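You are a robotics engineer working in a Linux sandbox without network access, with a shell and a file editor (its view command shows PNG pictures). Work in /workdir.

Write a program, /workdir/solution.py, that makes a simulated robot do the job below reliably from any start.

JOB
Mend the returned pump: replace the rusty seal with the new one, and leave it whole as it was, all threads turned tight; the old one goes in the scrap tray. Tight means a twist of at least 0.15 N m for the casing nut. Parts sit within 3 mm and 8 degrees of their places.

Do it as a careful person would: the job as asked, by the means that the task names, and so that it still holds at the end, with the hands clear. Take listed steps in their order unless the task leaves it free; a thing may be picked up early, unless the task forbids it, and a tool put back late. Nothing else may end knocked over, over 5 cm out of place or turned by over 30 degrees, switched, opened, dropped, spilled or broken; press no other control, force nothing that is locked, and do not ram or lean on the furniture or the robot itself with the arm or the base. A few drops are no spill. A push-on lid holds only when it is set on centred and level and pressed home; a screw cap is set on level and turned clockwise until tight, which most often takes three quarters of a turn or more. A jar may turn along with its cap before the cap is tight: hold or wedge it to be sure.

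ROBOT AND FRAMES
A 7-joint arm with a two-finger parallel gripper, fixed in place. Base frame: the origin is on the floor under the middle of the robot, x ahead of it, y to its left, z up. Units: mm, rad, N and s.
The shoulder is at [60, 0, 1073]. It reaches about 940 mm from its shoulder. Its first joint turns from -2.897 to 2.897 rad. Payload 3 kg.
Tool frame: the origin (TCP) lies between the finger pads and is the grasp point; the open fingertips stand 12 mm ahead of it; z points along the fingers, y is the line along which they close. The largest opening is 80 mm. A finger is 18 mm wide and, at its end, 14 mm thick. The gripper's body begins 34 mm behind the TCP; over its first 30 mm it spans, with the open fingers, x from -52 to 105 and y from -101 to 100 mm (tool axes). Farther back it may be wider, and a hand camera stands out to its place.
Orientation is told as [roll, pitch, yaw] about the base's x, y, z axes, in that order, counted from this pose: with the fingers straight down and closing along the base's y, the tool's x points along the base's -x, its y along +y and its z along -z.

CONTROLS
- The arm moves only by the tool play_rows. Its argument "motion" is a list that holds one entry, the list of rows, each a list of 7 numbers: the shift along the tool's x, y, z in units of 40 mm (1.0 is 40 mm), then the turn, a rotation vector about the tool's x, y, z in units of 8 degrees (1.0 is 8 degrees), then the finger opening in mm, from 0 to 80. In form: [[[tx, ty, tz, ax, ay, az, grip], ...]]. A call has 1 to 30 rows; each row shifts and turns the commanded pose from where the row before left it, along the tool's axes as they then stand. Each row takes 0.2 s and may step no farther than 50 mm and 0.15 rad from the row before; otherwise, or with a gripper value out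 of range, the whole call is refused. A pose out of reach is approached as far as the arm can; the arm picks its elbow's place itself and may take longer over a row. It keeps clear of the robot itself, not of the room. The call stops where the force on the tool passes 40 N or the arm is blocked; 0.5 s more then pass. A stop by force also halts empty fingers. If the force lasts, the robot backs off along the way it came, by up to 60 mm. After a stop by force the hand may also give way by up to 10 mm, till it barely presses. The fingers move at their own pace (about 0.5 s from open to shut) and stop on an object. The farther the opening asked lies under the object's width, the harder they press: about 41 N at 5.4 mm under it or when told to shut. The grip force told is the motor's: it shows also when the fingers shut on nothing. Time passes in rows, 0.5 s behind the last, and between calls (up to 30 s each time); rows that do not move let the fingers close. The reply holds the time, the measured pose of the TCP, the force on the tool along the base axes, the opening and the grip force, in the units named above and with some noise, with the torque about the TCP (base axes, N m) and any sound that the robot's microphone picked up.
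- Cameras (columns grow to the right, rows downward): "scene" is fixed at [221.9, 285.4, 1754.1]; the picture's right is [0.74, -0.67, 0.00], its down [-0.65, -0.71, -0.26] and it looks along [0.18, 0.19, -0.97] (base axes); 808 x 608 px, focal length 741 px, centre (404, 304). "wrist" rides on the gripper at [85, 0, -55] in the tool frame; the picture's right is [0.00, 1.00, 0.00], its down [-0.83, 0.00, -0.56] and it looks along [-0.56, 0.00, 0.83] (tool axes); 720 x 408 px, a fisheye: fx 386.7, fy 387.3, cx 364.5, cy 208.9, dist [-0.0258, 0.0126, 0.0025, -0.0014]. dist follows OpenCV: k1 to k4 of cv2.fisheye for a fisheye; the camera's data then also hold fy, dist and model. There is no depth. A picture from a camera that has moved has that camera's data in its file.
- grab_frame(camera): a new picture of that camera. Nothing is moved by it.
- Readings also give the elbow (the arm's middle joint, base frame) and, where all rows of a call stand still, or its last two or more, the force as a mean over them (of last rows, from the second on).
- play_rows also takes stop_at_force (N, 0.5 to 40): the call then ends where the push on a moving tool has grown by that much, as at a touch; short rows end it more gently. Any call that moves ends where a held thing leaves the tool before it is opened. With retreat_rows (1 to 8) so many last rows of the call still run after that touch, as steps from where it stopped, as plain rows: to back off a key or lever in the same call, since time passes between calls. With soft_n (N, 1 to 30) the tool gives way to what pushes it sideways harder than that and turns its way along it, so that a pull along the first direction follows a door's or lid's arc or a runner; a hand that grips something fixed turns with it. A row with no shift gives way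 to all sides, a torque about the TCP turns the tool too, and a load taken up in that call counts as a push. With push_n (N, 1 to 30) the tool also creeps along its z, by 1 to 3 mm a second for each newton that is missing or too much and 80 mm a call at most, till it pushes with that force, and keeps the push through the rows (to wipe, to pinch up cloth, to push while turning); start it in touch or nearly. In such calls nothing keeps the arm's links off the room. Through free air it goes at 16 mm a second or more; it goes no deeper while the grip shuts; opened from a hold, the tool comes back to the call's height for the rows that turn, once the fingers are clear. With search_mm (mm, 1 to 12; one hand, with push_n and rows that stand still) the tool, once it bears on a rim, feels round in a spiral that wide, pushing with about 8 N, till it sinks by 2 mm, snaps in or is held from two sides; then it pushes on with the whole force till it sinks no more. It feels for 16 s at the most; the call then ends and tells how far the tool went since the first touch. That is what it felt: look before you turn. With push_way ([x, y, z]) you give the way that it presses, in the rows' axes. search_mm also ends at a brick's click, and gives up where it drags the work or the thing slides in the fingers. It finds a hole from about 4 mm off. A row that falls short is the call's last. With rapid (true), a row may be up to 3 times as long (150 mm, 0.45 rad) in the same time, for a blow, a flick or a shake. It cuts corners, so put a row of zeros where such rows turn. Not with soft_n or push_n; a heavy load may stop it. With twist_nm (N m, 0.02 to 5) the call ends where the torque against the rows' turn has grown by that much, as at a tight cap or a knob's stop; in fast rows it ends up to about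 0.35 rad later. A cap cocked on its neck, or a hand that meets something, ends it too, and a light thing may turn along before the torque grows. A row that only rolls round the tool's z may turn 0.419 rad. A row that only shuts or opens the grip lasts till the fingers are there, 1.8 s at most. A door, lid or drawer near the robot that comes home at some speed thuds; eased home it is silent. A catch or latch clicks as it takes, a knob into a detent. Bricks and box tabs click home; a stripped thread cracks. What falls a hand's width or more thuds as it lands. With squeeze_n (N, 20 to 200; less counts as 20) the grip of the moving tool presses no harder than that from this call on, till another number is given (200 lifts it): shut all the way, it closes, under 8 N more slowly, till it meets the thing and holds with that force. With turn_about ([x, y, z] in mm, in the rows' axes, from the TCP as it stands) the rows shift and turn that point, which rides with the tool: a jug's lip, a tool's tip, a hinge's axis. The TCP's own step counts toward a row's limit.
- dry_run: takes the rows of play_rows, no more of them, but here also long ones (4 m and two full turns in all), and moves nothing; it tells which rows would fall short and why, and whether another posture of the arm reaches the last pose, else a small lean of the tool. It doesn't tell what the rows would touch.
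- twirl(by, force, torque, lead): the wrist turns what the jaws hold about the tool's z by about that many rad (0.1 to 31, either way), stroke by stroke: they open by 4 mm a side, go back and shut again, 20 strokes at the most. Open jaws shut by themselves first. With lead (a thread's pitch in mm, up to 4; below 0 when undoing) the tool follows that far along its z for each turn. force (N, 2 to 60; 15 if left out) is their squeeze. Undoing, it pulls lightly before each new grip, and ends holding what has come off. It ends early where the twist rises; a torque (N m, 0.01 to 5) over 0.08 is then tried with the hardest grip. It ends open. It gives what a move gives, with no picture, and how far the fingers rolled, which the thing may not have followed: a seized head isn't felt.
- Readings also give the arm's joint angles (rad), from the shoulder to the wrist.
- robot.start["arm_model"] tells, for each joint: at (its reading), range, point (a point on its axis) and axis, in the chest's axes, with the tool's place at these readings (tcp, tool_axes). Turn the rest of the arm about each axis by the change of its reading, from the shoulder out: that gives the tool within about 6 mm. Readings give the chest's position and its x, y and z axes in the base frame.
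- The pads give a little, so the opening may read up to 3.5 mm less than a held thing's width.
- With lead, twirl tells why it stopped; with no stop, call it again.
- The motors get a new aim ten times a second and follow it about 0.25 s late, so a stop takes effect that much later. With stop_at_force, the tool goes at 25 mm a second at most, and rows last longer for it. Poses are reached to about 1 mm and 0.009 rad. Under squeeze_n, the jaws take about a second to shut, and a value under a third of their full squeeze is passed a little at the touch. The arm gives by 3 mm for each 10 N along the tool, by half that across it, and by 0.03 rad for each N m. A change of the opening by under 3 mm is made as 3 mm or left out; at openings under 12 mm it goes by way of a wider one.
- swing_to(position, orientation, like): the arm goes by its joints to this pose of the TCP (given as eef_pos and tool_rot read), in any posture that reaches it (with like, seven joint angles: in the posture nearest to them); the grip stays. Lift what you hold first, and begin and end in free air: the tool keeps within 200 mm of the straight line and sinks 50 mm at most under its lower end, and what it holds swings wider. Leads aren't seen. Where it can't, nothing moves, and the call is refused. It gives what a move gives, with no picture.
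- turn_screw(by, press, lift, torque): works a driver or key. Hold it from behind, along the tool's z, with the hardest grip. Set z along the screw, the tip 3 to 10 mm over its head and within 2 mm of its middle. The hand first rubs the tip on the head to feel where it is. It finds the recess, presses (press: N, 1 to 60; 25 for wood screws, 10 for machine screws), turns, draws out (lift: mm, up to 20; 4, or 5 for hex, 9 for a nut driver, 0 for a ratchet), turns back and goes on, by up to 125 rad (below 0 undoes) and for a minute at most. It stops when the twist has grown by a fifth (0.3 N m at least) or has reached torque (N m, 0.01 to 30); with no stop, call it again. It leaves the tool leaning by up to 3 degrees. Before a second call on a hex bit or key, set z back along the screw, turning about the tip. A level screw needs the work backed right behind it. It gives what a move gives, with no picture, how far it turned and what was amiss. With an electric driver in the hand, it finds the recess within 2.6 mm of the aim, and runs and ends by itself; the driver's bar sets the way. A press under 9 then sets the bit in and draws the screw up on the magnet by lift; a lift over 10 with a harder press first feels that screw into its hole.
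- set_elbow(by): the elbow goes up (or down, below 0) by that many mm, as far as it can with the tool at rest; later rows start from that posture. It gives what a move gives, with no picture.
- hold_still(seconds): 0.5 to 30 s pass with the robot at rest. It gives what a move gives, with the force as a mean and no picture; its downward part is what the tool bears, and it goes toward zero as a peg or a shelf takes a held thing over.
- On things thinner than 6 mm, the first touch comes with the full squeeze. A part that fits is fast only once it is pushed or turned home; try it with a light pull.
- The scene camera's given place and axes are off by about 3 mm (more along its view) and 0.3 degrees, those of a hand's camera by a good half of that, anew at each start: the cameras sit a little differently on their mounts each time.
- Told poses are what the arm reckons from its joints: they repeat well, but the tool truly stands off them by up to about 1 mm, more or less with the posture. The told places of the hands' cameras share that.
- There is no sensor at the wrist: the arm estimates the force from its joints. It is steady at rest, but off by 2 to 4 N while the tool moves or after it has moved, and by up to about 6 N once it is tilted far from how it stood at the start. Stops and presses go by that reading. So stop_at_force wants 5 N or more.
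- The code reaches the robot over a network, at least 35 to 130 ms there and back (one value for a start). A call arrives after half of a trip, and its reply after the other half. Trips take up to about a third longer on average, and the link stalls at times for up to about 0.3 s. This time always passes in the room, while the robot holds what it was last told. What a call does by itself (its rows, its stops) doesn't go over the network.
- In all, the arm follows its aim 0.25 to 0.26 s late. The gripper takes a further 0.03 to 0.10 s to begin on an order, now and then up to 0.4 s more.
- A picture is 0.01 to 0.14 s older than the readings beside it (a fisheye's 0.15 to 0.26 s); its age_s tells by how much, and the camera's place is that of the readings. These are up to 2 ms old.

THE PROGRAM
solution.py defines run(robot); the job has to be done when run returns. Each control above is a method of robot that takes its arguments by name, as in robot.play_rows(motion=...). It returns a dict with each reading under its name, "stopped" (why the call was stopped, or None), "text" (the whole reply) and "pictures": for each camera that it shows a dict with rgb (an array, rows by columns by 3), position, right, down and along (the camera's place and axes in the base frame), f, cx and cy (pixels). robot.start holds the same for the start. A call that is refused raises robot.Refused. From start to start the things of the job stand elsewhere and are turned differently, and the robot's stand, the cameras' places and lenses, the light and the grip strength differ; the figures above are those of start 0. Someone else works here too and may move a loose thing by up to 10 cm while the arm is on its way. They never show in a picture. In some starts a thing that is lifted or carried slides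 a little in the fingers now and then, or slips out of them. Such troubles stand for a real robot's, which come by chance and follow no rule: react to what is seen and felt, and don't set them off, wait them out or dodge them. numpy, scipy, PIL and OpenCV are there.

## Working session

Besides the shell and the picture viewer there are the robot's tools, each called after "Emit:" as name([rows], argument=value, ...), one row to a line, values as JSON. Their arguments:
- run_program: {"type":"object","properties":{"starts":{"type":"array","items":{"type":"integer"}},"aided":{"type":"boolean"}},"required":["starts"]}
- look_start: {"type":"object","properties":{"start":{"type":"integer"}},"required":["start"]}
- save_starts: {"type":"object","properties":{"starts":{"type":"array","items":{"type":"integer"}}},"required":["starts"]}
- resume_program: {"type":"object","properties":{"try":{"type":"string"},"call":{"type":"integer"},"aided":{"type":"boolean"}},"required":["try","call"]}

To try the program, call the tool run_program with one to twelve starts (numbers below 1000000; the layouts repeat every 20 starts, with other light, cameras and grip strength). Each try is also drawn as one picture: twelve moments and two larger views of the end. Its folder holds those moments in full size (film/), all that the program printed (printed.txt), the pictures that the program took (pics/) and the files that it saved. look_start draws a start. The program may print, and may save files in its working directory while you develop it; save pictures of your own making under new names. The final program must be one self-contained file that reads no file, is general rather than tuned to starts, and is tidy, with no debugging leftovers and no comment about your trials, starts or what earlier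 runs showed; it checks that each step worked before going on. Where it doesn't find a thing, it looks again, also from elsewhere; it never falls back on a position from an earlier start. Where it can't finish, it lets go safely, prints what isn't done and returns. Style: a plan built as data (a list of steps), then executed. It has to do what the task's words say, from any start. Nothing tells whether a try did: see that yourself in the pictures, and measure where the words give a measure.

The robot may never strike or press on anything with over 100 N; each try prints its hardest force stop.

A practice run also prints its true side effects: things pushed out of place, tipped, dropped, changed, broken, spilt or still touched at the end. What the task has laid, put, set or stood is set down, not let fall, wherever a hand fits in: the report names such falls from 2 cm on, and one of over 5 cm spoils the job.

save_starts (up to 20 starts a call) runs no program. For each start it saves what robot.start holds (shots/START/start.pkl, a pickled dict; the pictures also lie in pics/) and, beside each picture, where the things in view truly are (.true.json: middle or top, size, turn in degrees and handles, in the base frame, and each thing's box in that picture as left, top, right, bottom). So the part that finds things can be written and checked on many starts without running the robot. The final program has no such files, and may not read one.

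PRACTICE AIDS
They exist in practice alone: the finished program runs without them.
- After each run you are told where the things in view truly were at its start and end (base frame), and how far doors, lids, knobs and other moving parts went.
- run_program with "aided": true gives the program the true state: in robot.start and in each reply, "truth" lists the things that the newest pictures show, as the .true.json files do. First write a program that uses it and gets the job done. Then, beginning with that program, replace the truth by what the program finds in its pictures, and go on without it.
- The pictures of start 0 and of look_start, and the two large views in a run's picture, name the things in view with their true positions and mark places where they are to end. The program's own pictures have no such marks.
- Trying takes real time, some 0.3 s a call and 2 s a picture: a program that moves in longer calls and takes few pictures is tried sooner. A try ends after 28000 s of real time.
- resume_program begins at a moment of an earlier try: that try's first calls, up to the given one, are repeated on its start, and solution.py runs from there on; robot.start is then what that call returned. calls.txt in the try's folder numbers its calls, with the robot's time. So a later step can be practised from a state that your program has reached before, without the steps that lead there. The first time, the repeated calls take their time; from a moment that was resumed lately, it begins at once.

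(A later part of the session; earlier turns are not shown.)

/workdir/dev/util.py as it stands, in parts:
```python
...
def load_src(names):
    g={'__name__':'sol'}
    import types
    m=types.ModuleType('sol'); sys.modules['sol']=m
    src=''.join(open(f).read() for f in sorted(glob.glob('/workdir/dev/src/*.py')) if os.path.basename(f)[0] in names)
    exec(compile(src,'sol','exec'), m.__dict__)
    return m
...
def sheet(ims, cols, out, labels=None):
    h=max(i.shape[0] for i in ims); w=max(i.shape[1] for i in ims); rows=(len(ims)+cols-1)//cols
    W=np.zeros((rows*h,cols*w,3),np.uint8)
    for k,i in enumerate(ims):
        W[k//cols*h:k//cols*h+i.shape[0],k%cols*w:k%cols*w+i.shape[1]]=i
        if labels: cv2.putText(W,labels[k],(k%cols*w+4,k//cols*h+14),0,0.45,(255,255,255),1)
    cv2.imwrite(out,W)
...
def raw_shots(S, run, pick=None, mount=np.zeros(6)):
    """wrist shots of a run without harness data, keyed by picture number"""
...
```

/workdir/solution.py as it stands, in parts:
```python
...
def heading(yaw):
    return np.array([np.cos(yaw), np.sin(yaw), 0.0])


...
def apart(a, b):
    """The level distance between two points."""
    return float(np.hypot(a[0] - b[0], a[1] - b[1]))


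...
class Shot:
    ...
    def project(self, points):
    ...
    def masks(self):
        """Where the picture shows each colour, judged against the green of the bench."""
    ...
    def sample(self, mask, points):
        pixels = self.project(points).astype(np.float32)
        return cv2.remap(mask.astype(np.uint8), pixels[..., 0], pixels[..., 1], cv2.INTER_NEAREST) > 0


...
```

Emit:
run_program(starts=[2100,2201,2302,2403,2504,2605,2706,2807,2908,3009])

```text
start 2100: the program ran to its end; ended at 1387 s after 710 calls; force stops 0; side effects: none; picture: runs/051_start2100/film.png
truly, at the start (base frame, mm): new seal middle [388.0, 747.0, 747.0], turned 158.0 degrees; casing cover middle [390.0, 475.0, 862.0], turned -45.0 degrees; casing nut middle [416.0, 501.0, 883.0], turned -45.0 degrees; casing nut middle [335.0, 479.0, 883.0], turned -45.0 degrees; casing nut middle [394.0, 420.0, 883.0], turned -45.0 degrees; scrap top [601.0, 403.0, 744.0], turned -45.0 degrees; returned pump middle [382.0, 467.0, 818.0], turned -45.0 degrees
truly, at the end (base frame, mm): casing cover middle [391.0, 475.0, 862.0], turned -45.0 degrees; casing nut middle [416.0, 501.0, 883.0], turned -163.0 degrees; casing nut middle [336.0, 480.0, 883.0], turned 35.0 degrees; casing nut middle [394.0, 421.0, 883.0], turned -156.0 degrees; rusty seal middle [601.0, 403.0, 751.0], turned -89.0 degrees; scrap top [601.0, 403.0, 744.0], turned -45.0 degrees; returned pump middle [382.0, 467.0, 818.0], turned -45.0 degrees; scrap tray middle [601.0, 403.0, 754.0], turned -45.0 degrees
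screw_on nut 1: the part slipped out of the fingers
screw_on nut 3: the part slipped out of the fingers
The pump has its new seal and is closed tight.

start 2201: the program ran to its end; ended at 1250 s after 626 calls; force stops 0; side effects: none; picture: runs/051_start2201/film.png
truly, at the start (base frame, mm): new seal middle [269.0, 499.0, 747.0], turned 99.0 degrees; casing cover middle [390.0, 404.0, 862.0], turned -45.0 degrees; casing nut middle [416.0, 430.0, 883.0], turned -45.0 degrees; casing nut middle [335.0, 409.0, 883.0], turned -45.0 degrees; casing nut middle [394.0, 350.0, 883.0], turned -45.0 degrees; scrap top [601.0, 333.0, 744.0], turned -45.0 degrees; returned pump middle [382.0, 396.0, 818.0], turned -45.0 degrees
truly, at the end (base frame, mm): casing cover middle [390.0, 405.0, 862.0], turned -45.0 degrees; casing nut middle [416.0, 430.0, 883.0], turned 146.0 degrees; casing nut middle [336.0, 409.0, 883.0], turned -18.0 degrees; casing nut middle [394.0, 350.0, 883.0], turned -165.0 degrees; rusty seal middle [601.0, 333.0, 751.0], turned -89.0 degrees; scrap top [601.0, 333.0, 744.0], turned -45.0 degrees; returned pump middle [382.0, 397.0, 818.0], turned -45.0 degrees; scrap tray middle [601.0, 333.0, 754.0], turned -45.0 degrees; seal change leaflet middle [525.0, 672.0, 873.0], turned -50.0 degrees
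The pump has its new seal and is closed tight.

start 2302: the program ran to its end; ended at 1364 s after 678 calls; force stops 0; side effects: none; picture: runs/051_start2302/film.png
truly, at the start (base frame, mm): new seal middle [412.0, 421.0, 747.0], turned 11.0 degrees; casing cover middle [531.0, 404.0, 862.0], turned -45.0 degrees; casing nut middle [557.0, 430.0, 883.0], turned -45.0 degrees; casing nut middle [477.0, 408.0, 883.0], turned -45.0 degrees; casing nut middle [536.0, 350.0, 883.0], turned -45.0 degrees; scrap top [608.0, 298.0, 744.0], turned -127.0 degrees
truly, at the end (base frame, mm): casing cover middle [533.0, 405.0, 862.0], turned -46.0 degrees; casing nut middle [558.0, 430.0, 883.0], turned -47.0 degrees; casing nut middle [478.0, 410.0, 883.0], turned 124.0 degrees; casing nut middle [536.0, 350.0, 883.0], turned -144.0 degrees; rusty seal middle [609.0, 299.0, 751.0], turned -14.0 degrees; scrap top [608.0, 298.0, 744.0], turned -127.0 degrees; returned pump middle [524.0, 397.0, 818.0], turned -46.0 degrees; scrap tray middle [608.0, 298.0, 754.0], turned -127.0 degrees; seal change leaflet middle [701.0, 693.0, 873.0], turned -29.0 degrees
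screw_on nut 3: the jaws shut to 11.6 mm instead of 22 mm
The pump has its new seal and is closed tight.

start 2403: the program ran to its end; ended at 1301 s after 647 calls; force stops 0; side effects: none; picture: runs/051_start2403/film.png
truly, at the start (base frame, mm): new seal middle [326.0, 397.0, 747.0], turned 131.0 degrees; casing cover middle [461.0, 404.0, 862.0], turned -45.0 degrees; casing nut middle [486.0, 430.0, 883.0], turned -45.0 degrees; casing nut middle [406.0, 408.0, 883.0], turned -45.0 degrees; casing nut middle [465.0, 350.0, 883.0], turned -45.0 degrees; scrap top [672.0, 332.0, 744.0], turned -45.0 degrees; returned pump middle [453.0, 396.0, 818.0], turned -45.0 degrees; scrap tray middle [672.0, 332.0, 754.0], turned -45.0 degrees
truly, at the end (base frame, mm): casing cover middle [461.0, 404.0, 862.0], turned -45.0 degrees; casing nut middle [487.0, 430.0, 883.0], turned -175.0 degrees; casing nut middle [406.0, 409.0, 883.0], turned -73.0 degrees; casing nut middle [465.0, 350.0, 883.0], turned -139.0 degrees; rusty seal middle [673.0, 333.0, 751.0], turned -90.0 degrees; scrap top [672.0, 332.0, 744.0], turned -45.0 degrees; returned pump middle [453.0, 396.0, 818.0], turned -45.0 degrees; scrap tray middle [672.0, 332.0, 754.0], turned -45.0 degrees
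take_off impeller: the part slipped out of the fingers
fit_on_shaft impeller: the part slipped out of the fingers
The pump has its new seal and is closed tight.

start 2504: the program ran to its end; ended at 1307 s after 660 calls; force stops 0; side effects: none; picture: runs/051_start2504/film.png
truly, at the start (base frame, mm): new seal middle [331.0, 614.0, 747.0], turned -94.0 degrees; casing cover middle [390.0, 475.0, 862.0], turned -45.0 degrees; casing nut middle [416.0, 501.0, 883.0], turned -45.0 degrees; casing nut middle [335.0, 479.0, 883.0], turned -45.0 degrees; casing nut middle [394.0, 420.0, 883.0], turned -45.0 degrees; scrap top [601.0, 403.0, 744.0], turned -45.0 degrees; returned pump middle [382.0, 467.0, 818.0], turned -45.0 degrees
truly, at the end (base frame, mm): casing cover middle [390.0, 475.0, 862.0], turned -47.0 degrees; casing nut middle [416.0, 501.0, 883.0], turned -168.0 degrees; casing nut middle [335.0, 481.0, 883.0], turned 53.0 degrees; casing nut middle [392.0, 421.0, 883.0], turned -165.0 degrees; rusty seal middle [602.0, 404.0, 751.0], turned -75.0 degrees; scrap top [601.0, 403.0, 744.0], turned -45.0 degrees; returned pump middle [381.0, 468.0, 818.0], turned -47.0 degrees; scrap tray middle [601.0, 403.0, 754.0], turned -45.0 degrees
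fit_on_shaft new seal: the part slipped out of the fingers
The pump has its new seal and is closed tight.

start 2605: the program ran to its end; ended at 1317 s after 642 calls; force stops 0; side effects: none; picture: runs/051_start2605/film.png
truly, at the start (base frame, mm): new seal middle [423.0, 470.0, 747.0], turned 40.0 degrees; casing cover middle [531.0, 404.0, 862.0], turned -45.0 degrees; casing nut middle [557.0, 430.0, 883.0], turned -45.0 degrees; casing nut middle [477.0, 408.0, 883.0], turned -45.0 degrees; casing nut middle [536.0, 350.0, 883.0], turned -45.0 degrees; scrap top [742.0, 332.0, 744.0], turned -45.0 degrees; returned pump middle [523.0, 396.0, 818.0], turned -45.0 degrees; seal change leaflet middle [588.0, 661.0, 873.0], turned -51.0 degrees
truly, at the end (base frame, mm): casing cover middle [532.0, 404.0, 862.0], turned -45.0 degrees; casing nut middle [558.0, 430.0, 883.0], turned -119.0 degrees; casing nut middle [478.0, 409.0, 883.0], turned -18.0 degrees; casing nut middle [536.0, 350.0, 883.0], turned 90.0 degrees; rusty seal middle [743.0, 332.0, 751.0], turned -90.0 degrees; scrap top [742.0, 332.0, 744.0], turned -45.0 degrees; returned pump middle [524.0, 396.0, 818.0], turned -45.0 degrees; scrap tray middle [742.0, 332.0, 754.0], turned -45.0 degrees; seal change leaflet middle [588.0, 661.0, 873.0], turned -51.0 degrees
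The pump has its new seal and is closed tight.

start 2706: the program ran to its end; ended at 1360 s after 664 calls; force stops 1, the hardest at 40 N; side effects: none; picture: runs/051_start2706/film.png
truly, at the start (base frame, mm): new seal middle [748.0, -130.0, 747.0], turned 151.0 degrees; casing cover middle [561.0, -40.0, 862.0], turned -90.0 degrees; casing nut middle [598.0, -40.0, 883.0], turned -90.0 degrees; casing nut middle [526.0, 2.0, 883.0], turned -90.0 degrees; casing nut middle [526.0, -82.0, 883.0], turned -90.0 degrees; scrap top [660.0, -240.0, 744.0], turned -90.0 degrees; returned pump middle [550.0, -40.0, 818.0], turned -90.0 degrees; scrap tray middle [660.0, -240.0, 754.0], turned -90.0 degrees
truly, at the end (base frame, mm): casing cover middle [561.0, -40.0, 862.0], turned -92.0 degrees; casing nut middle [598.0, -42.0, 883.0], turned 112.0 degrees; casing nut middle [528.0, 3.0, 883.0], turned 105.0 degrees; casing nut middle [524.0, -80.0, 883.0], turned 165.0 degrees; rusty seal middle [661.0, -241.0, 751.0], turned -135.0 degrees; scrap top [660.0, -240.0, 744.0], turned -90.0 degrees; returned pump middle [550.0, -40.0, 818.0], turned -93.0 degrees; scrap tray middle [660.0, -240.0, 754.0], turned -90.0 degrees
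The pump has its new seal and is closed tight.

start 2807: the program ran to its end; ended at 1363 s after 688 calls; force stops 0; side effects: none; picture: runs/051_start2807/film.png
truly, at the start (base frame, mm): new seal middle [278.0, 444.0, 747.0], turned 109.0 degrees; casing cover middle [390.0, 475.0, 862.0], turned -45.0 degrees; casing nut middle [416.0, 501.0, 883.0], turned -45.0 degrees; casing nut middle [335.0, 479.0, 883.0], turned -45.0 degrees; casing nut middle [394.0, 420.0, 883.0], turned -45.0 degrees; scrap top [601.0, 403.0, 744.0], turned -45.0 degrees; returned pump middle [382.0, 467.0, 818.0], turned -45.0 degrees; scrap tray middle [601.0, 403.0, 754.0], turned -45.0 degrees
truly, at the end (base frame, mm): casing cover middle [391.0, 475.0, 862.0], turned -46.0 degrees; casing nut middle [417.0, 501.0, 883.0], turned 141.0 degrees; casing nut middle [336.0, 481.0, 883.0], turned 25.0 degrees; casing nut middle [394.0, 421.0, 883.0], turned -165.0 degrees; rusty seal middle [601.0, 404.0, 751.0], turned -90.0 degrees; scrap top [601.0, 403.0, 744.0], turned -45.0 degrees; returned pump middle [383.0, 467.0, 818.0], turned -46.0 degrees; scrap tray middle [601.0, 403.0, 754.0], turned -45.0 degrees; seal change leaflet middle [626.0, 721.0, 873.0], turned -54.0 degrees
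screw_on nut 3: the jaws shut to 12.1 mm instead of 22 mm
The pump has its new seal and is closed tight.

start 2908: the program ran to its end; ended at 1304 s after 654 calls; force stops 0; side effects: none; picture: runs/051_start2908/film.png
truly, at the start (base frame, mm): new seal middle [569.0, 248.0, 747.0], turned -62.0 degrees; casing cover middle [496.0, 369.0, 862.0], turned -45.0 degrees; casing nut middle [522.0, 395.0, 883.0], turned -45.0 degrees; casing nut middle [442.0, 373.0, 883.0], turned -45.0 degrees; casing nut middle [500.0, 314.0, 883.0], turned -45.0 degrees; scrap top [572.0, 503.0, 744.0], turned -18.0 degrees; returned pump middle [488.0, 361.0, 818.0], turned -45.0 degrees
truly, at the end (base frame, mm): casing cover middle [496.0, 368.0, 862.0], turned -46.0 degrees; casing nut middle [522.0, 393.0, 883.0], turned 170.0 degrees; casing nut middle [441.0, 373.0, 883.0], turned 160.0 degrees; casing nut middle [500.0, 313.0, 883.0], turned 179.0 degrees; rusty seal middle [573.0, 502.0, 751.0], turned 77.0 degrees; scrap top [572.0, 503.0, 744.0], turned -18.0 degrees; returned pump middle [488.0, 360.0, 818.0], turned -46.0 degrees; scrap tray middle [572.0, 503.0, 754.0], turned -18.0 degrees
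screw_on nut 2: the nut 2 has shifted in the fingers
screw_on nut 2: the part slipped out of the fingers
The pump has its new seal and is closed tight.

start 3009: the program ran to its end; ended at 1223 s after 614 calls; force stops 1, the hardest at 40 N; side effects: none; picture: runs/051_start3009/film.png
truly, at the start (base frame, mm): new seal middle [345.0, 616.0, 747.0], turned -43.0 degrees; casing cover middle [390.0, 404.0, 862.0], turned -45.0 degrees; casing nut middle [416.0, 430.0, 883.0], turned -45.0 degrees; casing nut middle [335.0, 408.0, 883.0], turned -45.0 degrees; casing nut middle [394.0, 350.0, 883.0], turned -45.0 degrees; scrap top [601.0, 332.0, 744.0], turned -45.0 degrees; returned pump middle [382.0, 396.0, 818.0], turned -45.0 degrees; scrap tray middle [601.0, 332.0, 754.0], turned -45.0 degrees
truly, at the end (base frame, mm): casing cover middle [391.0, 405.0, 862.0], turned -46.0 degrees; casing nut middle [417.0, 430.0, 883.0], turned 174.0 degrees; casing nut middle [336.0, 410.0, 883.0], turned 19.0 degrees; casing nut middle [394.0, 350.0, 883.0], turned -164.0 degrees; rusty seal middle [603.0, 333.0, 751.0], turned -75.0 degrees; scrap top [601.0, 332.0, 744.0], turned -45.0 degrees; returned pump middle [383.0, 397.0, 818.0], turned -46.0 degrees; scrap tray middle [601.0, 332.0, 754.0], turned -45.0 degrees
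The pump has its new seal and is closed tight.
```

```bash
cd /workdir && cmp solution.py dev/solution_final_c.py && cmp solution.py runs/051_start3009/solution.py && echo same; ls runs | tail -3
```

```text
same
051_start2807
051_start2908
051_start3009
```

View /workdir/runs/051_start2504/film.png

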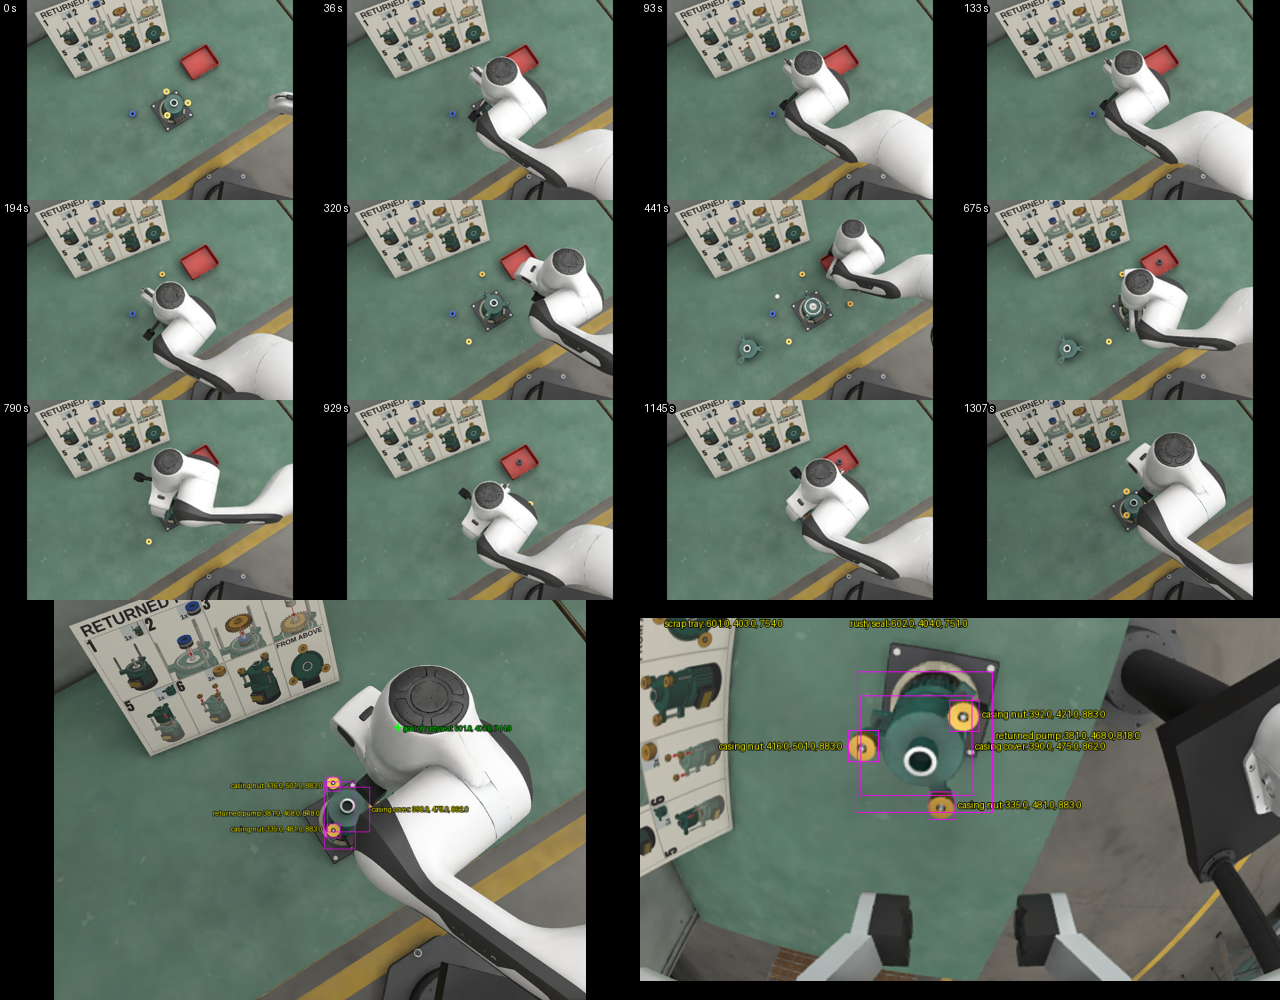

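Emit:
run_program(starts=[3110,3211,3312,3413,3514,3615,3716,3817,3918,4019])

```text
start 3110: the program ran to its end; ended at 1370 s after 709 calls; force stops 0; side effects: none; picture: runs/052_start3110/film.png
truly, at the start (base frame, mm): new seal middle [441.0, 515.0, 747.0], turned -131.0 degrees; casing cover middle [567.0, 439.0, 862.0], turned -45.0 degrees; casing nut middle [593.0, 465.0, 883.0], turned -45.0 degrees; casing nut middle [512.0, 444.0, 883.0], turned -45.0 degrees; casing nut middle [571.0, 385.0, 883.0], turned -45.0 degrees; scrap top [778.0, 368.0, 744.0], turned -45.0 degrees; returned pump middle [559.0, 431.0, 818.0], turned -45.0 degrees
truly, at the end (base frame, mm): casing cover middle [568.0, 440.0, 862.0], turned -46.0 degrees; casing nut middle [594.0, 465.0, 883.0], turned -170.0 degrees; casing nut middle [513.0, 445.0, 883.0], turned -8.0 degrees; casing nut middle [571.0, 385.0, 883.0], turned -173.0 degrees; rusty seal middle [770.0, 359.0, 751.0], turned -104.0 degrees; scrap top [778.0, 368.0, 744.0], turned -45.0 degrees; returned pump middle [559.0, 432.0, 818.0], turned -46.0 degrees; scrap tray middle [778.0, 368.0, 754.0], turned -45.0 degrees; seal change leaflet middle [635.0, 708.0, 873.0], turned -29.0 degrees
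take_off nut 2: the part slipped out of the fingers
screw_on nut 1: the part slipped out of the fingers
The pump has its new seal and is closed tight.

start 3211: the program ran to its end; ended at 1265 s after 630 calls; force stops 1, the hardest at 40 N; side effects: none; picture: runs/052_start3211/film.png
truly, at the start (base frame, mm): new seal middle [405.0, 229.0, 747.0], turned -159.0 degrees; casing cover middle [354.0, 369.0, 862.0], turned -45.0 degrees; casing nut middle [380.0, 395.0, 883.0], turned -45.0 degrees; casing nut middle [300.0, 373.0, 883.0], turned -45.0 degrees; casing nut middle [359.0, 314.0, 883.0], turned -45.0 degrees; scrap top [566.0, 297.0, 744.0], turned -45.0 degrees; returned pump middle [346.0, 361.0, 818.0], turned -45.0 degrees; seal change leaflet middle [394.0, 652.0, 873.0], turned -34.0 degrees
truly, at the end (base frame, mm): casing cover middle [355.0, 369.0, 862.0], turned -45.0 degrees; casing nut middle [381.0, 395.0, 883.0], turned 119.0 degrees; casing nut middle [301.0, 373.0, 883.0], turned 19.0 degrees; casing nut middle [360.0, 315.0, 883.0], turned 138.0 degrees; rusty seal middle [566.0, 298.0, 751.0], turned -89.0 degrees; scrap top [566.0, 297.0, 744.0], turned -45.0 degrees; returned pump middle [347.0, 361.0, 818.0], turned -45.0 degrees; scrap tray middle [566.0, 297.0, 754.0], turned -45.0 degrees; seal change leaflet middle [394.0, 652.0, 873.0], turned -34.0 degrees
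The pump has its new seal and is closed tight.

start 3312: the program ran to its end; ended at 1304 s after 647 calls; force stops 0; side effects: none; picture: runs/052_start3312/film.png
truly, at the start (base frame, mm): new seal middle [244.0, 513.0, 747.0], turned -158.0 degrees; casing cover middle [354.0, 440.0, 862.0], turned -45.0 degrees; casing nut middle [380.0, 465.0, 883.0], turned -45.0 degrees; casing nut middle [300.0, 444.0, 883.0], turned -45.0 degrees; casing nut middle [359.0, 385.0, 883.0], turned -45.0 degrees; scrap top [566.0, 368.0, 744.0], turned -45.0 degrees; returned pump middle [346.0, 431.0, 818.0], turned -45.0 degrees
truly, at the end (base frame, mm): casing cover middle [355.0, 440.0, 862.0], turned -45.0 degrees; casing nut middle [380.0, 465.0, 883.0], turned -158.0 degrees; casing nut middle [300.0, 444.0, 883.0], turned -26.0 degrees; casing nut middle [359.0, 385.0, 883.0], turned -137.0 degrees; rusty seal middle [566.0, 369.0, 751.0], turned -74.0 degrees; scrap top [566.0, 368.0, 744.0], turned -45.0 degrees; returned pump middle [346.0, 431.0, 818.0], turned -45.0 degrees; scrap tray middle [566.0, 368.0, 754.0], turned -45.0 degrees
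The pump has its new seal and is closed tight.

start 3413: the program ran to its end; ended at 1189 s after 608 calls; force stops 0; side effects: none; picture: runs/052_start3413/film.png
truly, at the start (base frame, mm): new seal middle [444.0, 552.0, 747.0], turned 53.0 degrees; casing cover middle [425.0, 369.0, 862.0], turned -45.0 degrees; casing nut middle [451.0, 395.0, 883.0], turned -45.0 degrees; casing nut middle [371.0, 373.0, 883.0], turned -45.0 degrees; casing nut middle [429.0, 314.0, 883.0], turned -45.0 degrees; scrap top [636.0, 297.0, 744.0], turned -45.0 degrees
truly, at the end (base frame, mm): casing cover middle [425.0, 369.0, 862.0], turned -46.0 degrees; casing nut middle [451.0, 394.0, 883.0], turned 159.0 degrees; casing nut middle [370.0, 374.0, 883.0], turned 10.0 degrees; casing nut middle [428.0, 314.0, 883.0], turned -150.0 degrees; rusty seal middle [638.0, 298.0, 751.0], turned -90.0 degrees; scrap top [636.0, 297.0, 744.0], turned -45.0 degrees; returned pump middle [417.0, 361.0, 818.0], turned -46.0 degrees; scrap tray middle [636.0, 297.0, 754.0], turned -45.0 degrees; seal change leaflet middle [667.0, 597.0, 873.0], turned -28.0 degrees
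The pump has its new seal and is closed tight.

start 3514: the program ran to its end; ended at 1317 s after 634 calls; force stops 0; side effects: none; picture: runs/052_start3514/film.png
truly, at the start (base frame, mm): new seal middle [427.0, 752.0, 747.0], turned -132.0 degrees; casing cover middle [425.0, 510.0, 862.0], turned -45.0 degrees; casing nut middle [451.0, 536.0, 883.0], turned -45.0 degrees; casing nut middle [371.0, 514.0, 883.0], turned -45.0 degrees; casing nut middle [430.0, 456.0, 883.0], turned -45.0 degrees; scrap top [489.0, 650.0, 744.0], turned -20.0 degrees; returned pump middle [417.0, 502.0, 818.0], turned -45.0 degrees
truly, at the end (base frame, mm): casing cover middle [425.0, 511.0, 862.0], turned -44.0 degrees; casing nut middle [450.0, 537.0, 883.0], turned -140.0 degrees; casing nut middle [370.0, 514.0, 883.0], turned 26.0 degrees; casing nut middle [430.0, 456.0, 883.0], turned -155.0 degrees; rusty seal middle [471.0, 643.0, 751.0], turned 76.0 degrees; scrap top [489.0, 650.0, 744.0], turned -20.0 degrees; returned pump middle [417.0, 503.0, 818.0], turned -44.0 degrees; scrap tray middle [489.0, 650.0, 754.0], turned -20.0 degrees
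The pump has its new seal and is closed tight.

start 3615: the program ran to its end; ended at 1375 s after 697 calls; force stops 0; side effects: none; picture: runs/052_start3615/film.png
truly, at the start (base frame, mm): new seal middle [597.0, 331.0, 747.0], turned -11.0 degrees; casing cover middle [531.0, 404.0, 862.0], turned -45.0 degrees; casing nut middle [557.0, 430.0, 883.0], turned -45.0 degrees; casing nut middle [477.0, 409.0, 883.0], turned -45.0 degrees; casing nut middle [536.0, 350.0, 883.0], turned -45.0 degrees; scrap top [742.0, 333.0, 744.0], turned -45.0 degrees
truly, at the end (base frame, mm): casing cover middle [532.0, 405.0, 862.0], turned -44.0 degrees; casing nut middle [557.0, 431.0, 883.0], turned 128.0 degrees; casing nut middle [477.0, 408.0, 883.0], turned 17.0 degrees; casing nut middle [537.0, 350.0, 883.0], turned -170.0 degrees; rusty seal middle [743.0, 332.0, 751.0], turned -90.0 degrees; scrap top [742.0, 333.0, 744.0], turned -45.0 degrees; returned pump middle [524.0, 396.0, 818.0], turned -44.0 degrees; scrap tray middle [742.0, 333.0, 754.0], turned -45.0 degrees
fit_cover cover: the part slipped out of the fingers
The pump has its new seal and is closed tight.

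start 3716: the program ran to its end; ended at 1344 s after 693 calls; force stops 0; side effects: none; picture: runs/052_start3716/film.png
truly, at the start (base frame, mm): new seal middle [626.0, 346.0, 747.0], turned -123.0 degrees; casing cover middle [461.0, 404.0, 862.0], turned -45.0 degrees; casing nut middle [486.0, 430.0, 883.0], turned -45.0 degrees; casing nut middle [406.0, 408.0, 883.0], turned -45.0 degrees; casing nut middle [465.0, 350.0, 883.0], turned -45.0 degrees; scrap top [535.0, 539.0, 744.0], turned 30.0 degrees; returned pump middle [453.0, 396.0, 818.0], turned -45.0 degrees
truly, at the end (base frame, mm): casing cover middle [462.0, 404.0, 862.0], turned -47.0 degrees; casing nut middle [488.0, 429.0, 883.0], turned -167.0 degrees; casing nut middle [407.0, 410.0, 883.0], turned 13.0 degrees; casing nut middle [464.0, 350.0, 883.0], turned -141.0 degrees; rusty seal middle [564.0, 551.0, 751.0], turned -47.0 degrees; scrap top [535.0, 539.0, 744.0], turned 30.0 degrees; returned pump middle [453.0, 397.0, 818.0], turned -47.0 degrees; scrap tray middle [535.0, 539.0, 754.0], turned 30.0 degrees
fit_on_shaft impeller: the part slipped out of the fingers
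The pump has its new seal and is closed tight.

start 3817: the program ran to its end; ended at 1305 s after 638 calls; force stops 0; side effects: none; picture: runs/052_start3817/film.png
truly, at the start (base frame, mm): new seal middle [312.0, 441.0, 747.0], turned -79.0 degrees; casing cover middle [461.0, 404.0, 862.0], turned -45.0 degrees; casing nut middle [486.0, 430.0, 883.0], turned -45.0 degrees; casing nut middle [406.0, 408.0, 883.0], turned -45.0 degrees; casing nut middle [465.0, 350.0, 883.0], turned -45.0 degrees; scrap top [672.0, 332.0, 744.0], turned -45.0 degrees; returned pump middle [453.0, 396.0, 818.0], turned -45.0 degrees
truly, at the end (base frame, mm): casing cover middle [462.0, 405.0, 862.0], turned -45.0 degrees; casing nut middle [488.0, 430.0, 883.0], turned 129.0 degrees; casing nut middle [407.0, 410.0, 883.0], turned -106.0 degrees; casing nut middle [465.0, 350.0, 883.0], turned -138.0 degrees; rusty seal middle [673.0, 333.0, 751.0], turned -89.0 degrees; scrap top [672.0, 332.0, 744.0], turned -45.0 degrees; returned pump middle [453.0, 396.0, 818.0], turned -46.0 degrees; scrap tray middle [672.0, 332.0, 754.0], turned -45.0 degrees; seal change leaflet middle [509.0, 669.0, 873.0], turned -40.0 degrees
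fit_on_shaft impeller: the impeller has shifted in the fingers
The pump has its new seal and is closed tight.

start 3918: the program ran to its end; ended at 1402 s after 742 calls; force stops 0; side effects: none; picture: runs/052_start3918/film.png
truly, at the start (base frame, mm): new seal middle [594.0, 559.0, 747.0], turned -13.0 degrees; casing cover middle [425.0, 510.0, 862.0], turned -45.0 degrees; casing nut middle [451.0, 536.0, 883.0], turned -45.0 degrees; casing nut middle [371.0, 514.0, 883.0], turned -45.0 degrees; casing nut middle [430.0, 456.0, 883.0], turned -45.0 degrees; scrap top [636.0, 438.0, 744.0], turned -45.0 degrees; returned pump middle [417.0, 502.0, 818.0], turned -45.0 degrees
truly, at the end (base frame, mm): casing cover middle [427.0, 510.0, 862.0], turned -46.0 degrees; casing nut middle [452.0, 535.0, 883.0], turned 126.0 degrees; casing nut middle [372.0, 515.0, 883.0], turned 28.0 degrees; casing nut middle [430.0, 455.0, 883.0], turned 114.0 degrees; rusty seal middle [636.0, 438.0, 751.0], turned -90.0 degrees; scrap top [636.0, 438.0, 744.0], turned -45.0 degrees; returned pump middle [418.0, 502.0, 818.0], turned -46.0 degrees; scrap tray middle [636.0, 438.0, 754.0], turned -45.0 degrees
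The pump has its new seal and is closed tight.

start 4019: the program ran to its end; ended at 1170 s after 594 calls; force stops 0; side effects: none; picture: runs/052_start4019/film.png
truly, at the start (base frame, mm): new seal middle [238.0, 534.0, 747.0], turned 18.0 degrees; casing cover middle [425.0, 439.0, 862.0], turned -45.0 degrees; casing nut middle [451.0, 465.0, 883.0], turned -45.0 degrees; casing nut middle [371.0, 444.0, 883.0], turned -45.0 degrees; casing nut middle [430.0, 385.0, 883.0], turned -45.0 degrees; scrap top [636.0, 368.0, 744.0], turned -45.0 degrees; returned pump middle [417.0, 431.0, 818.0], turned -45.0 degrees; scrap tray middle [636.0, 368.0, 754.0], turned -45.0 degrees
truly, at the end (base frame, mm): casing cover middle [426.0, 440.0, 862.0], turned -46.0 degrees; casing nut middle [452.0, 466.0, 883.0], turned 149.0 degrees; casing nut middle [372.0, 445.0, 883.0], turned -3.0 degrees; casing nut middle [430.0, 386.0, 883.0], turned -179.0 degrees; rusty seal middle [638.0, 369.0, 751.0], turned -90.0 degrees; scrap top [636.0, 368.0, 744.0], turned -45.0 degrees; returned pump middle [418.0, 432.0, 818.0], turned -46.0 degrees; scrap tray middle [636.0, 368.0, 754.0], turned -45.0 degrees; seal change leaflet middle [532.0, 711.0, 873.0], turned -29.0 degrees
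The pump has its new seal and is closed tight.
```

```bash
cd /workdir/dev && cat > t53.py <<'E'
from util import *
S=load_src('abcdefghi')
ims=[];lab=[]
for run in sorted(os.path.basename(d) for d in glob.glob('../runs/05[12]_*')):
    sh=list(raw_shots(S,run).values())
    pump=sh[-1].hand.p.copy(); pump[2]=740
    over=[s for s in sh[9:] if S.apart(s.hand.p,pump)<6]
    def share(s,c,z,r):
        pts=np.array([[pump+z*S.UP+r*S.heading(a) for a in S.YAWS]]); return s.sample(s.masks[c],pts).mean()
    seal=[s for s in over if abs(s.hand.p[2]-940)<5 and share(s,'blue',105,9)>0.5]
    full=[s for s in over if s.n>seal[0].n and abs(s.hand.p[2]-940)<5 and share(s,'brass',110,24)>0.7]
    for s in (seal[0],full[-1]):
        x,y=s.project(pump+108*S.UP).astype(int)
        ims.append(cv2.resize(s.picture['rgb'][max(y-110,0):y+110,x-110:x+110,::-1],(200,200)));lab.append(f'{run[9:]} #{s.n}')
sheet(ims,8,'o.png',lab)
E
python3 t53.py; cd ..; cmp solution.py runs/052_start4019/solution.py && echo same; cat runs/05[12]_*/printed.txt | sed 's/.*: //; s/[0-9.]* mm/N/g' | sort | uniq -c
```

```text
same
     20 The pump has its new seal and is closed tight.
      1 the impeller has shifted in the fingers
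      2 the jaws shut to N instead of N
      1 the nut 2 has shifted in the fingers
     10 the part slipped out of the fingers
```

View /workdir/dev/o.png

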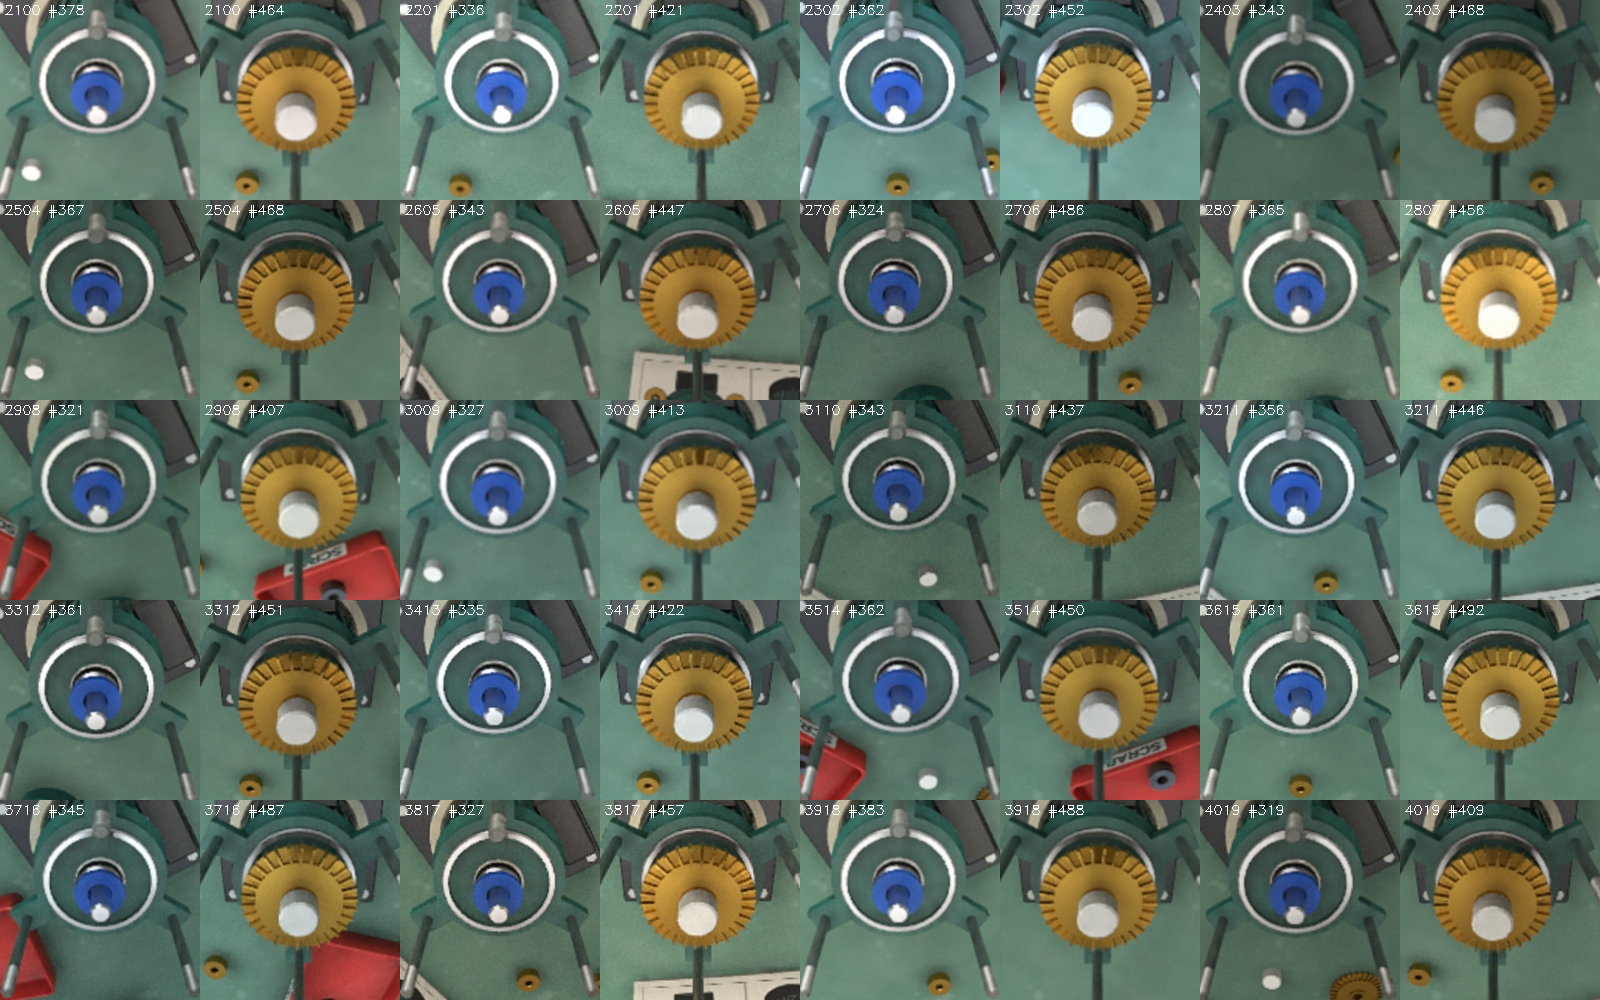

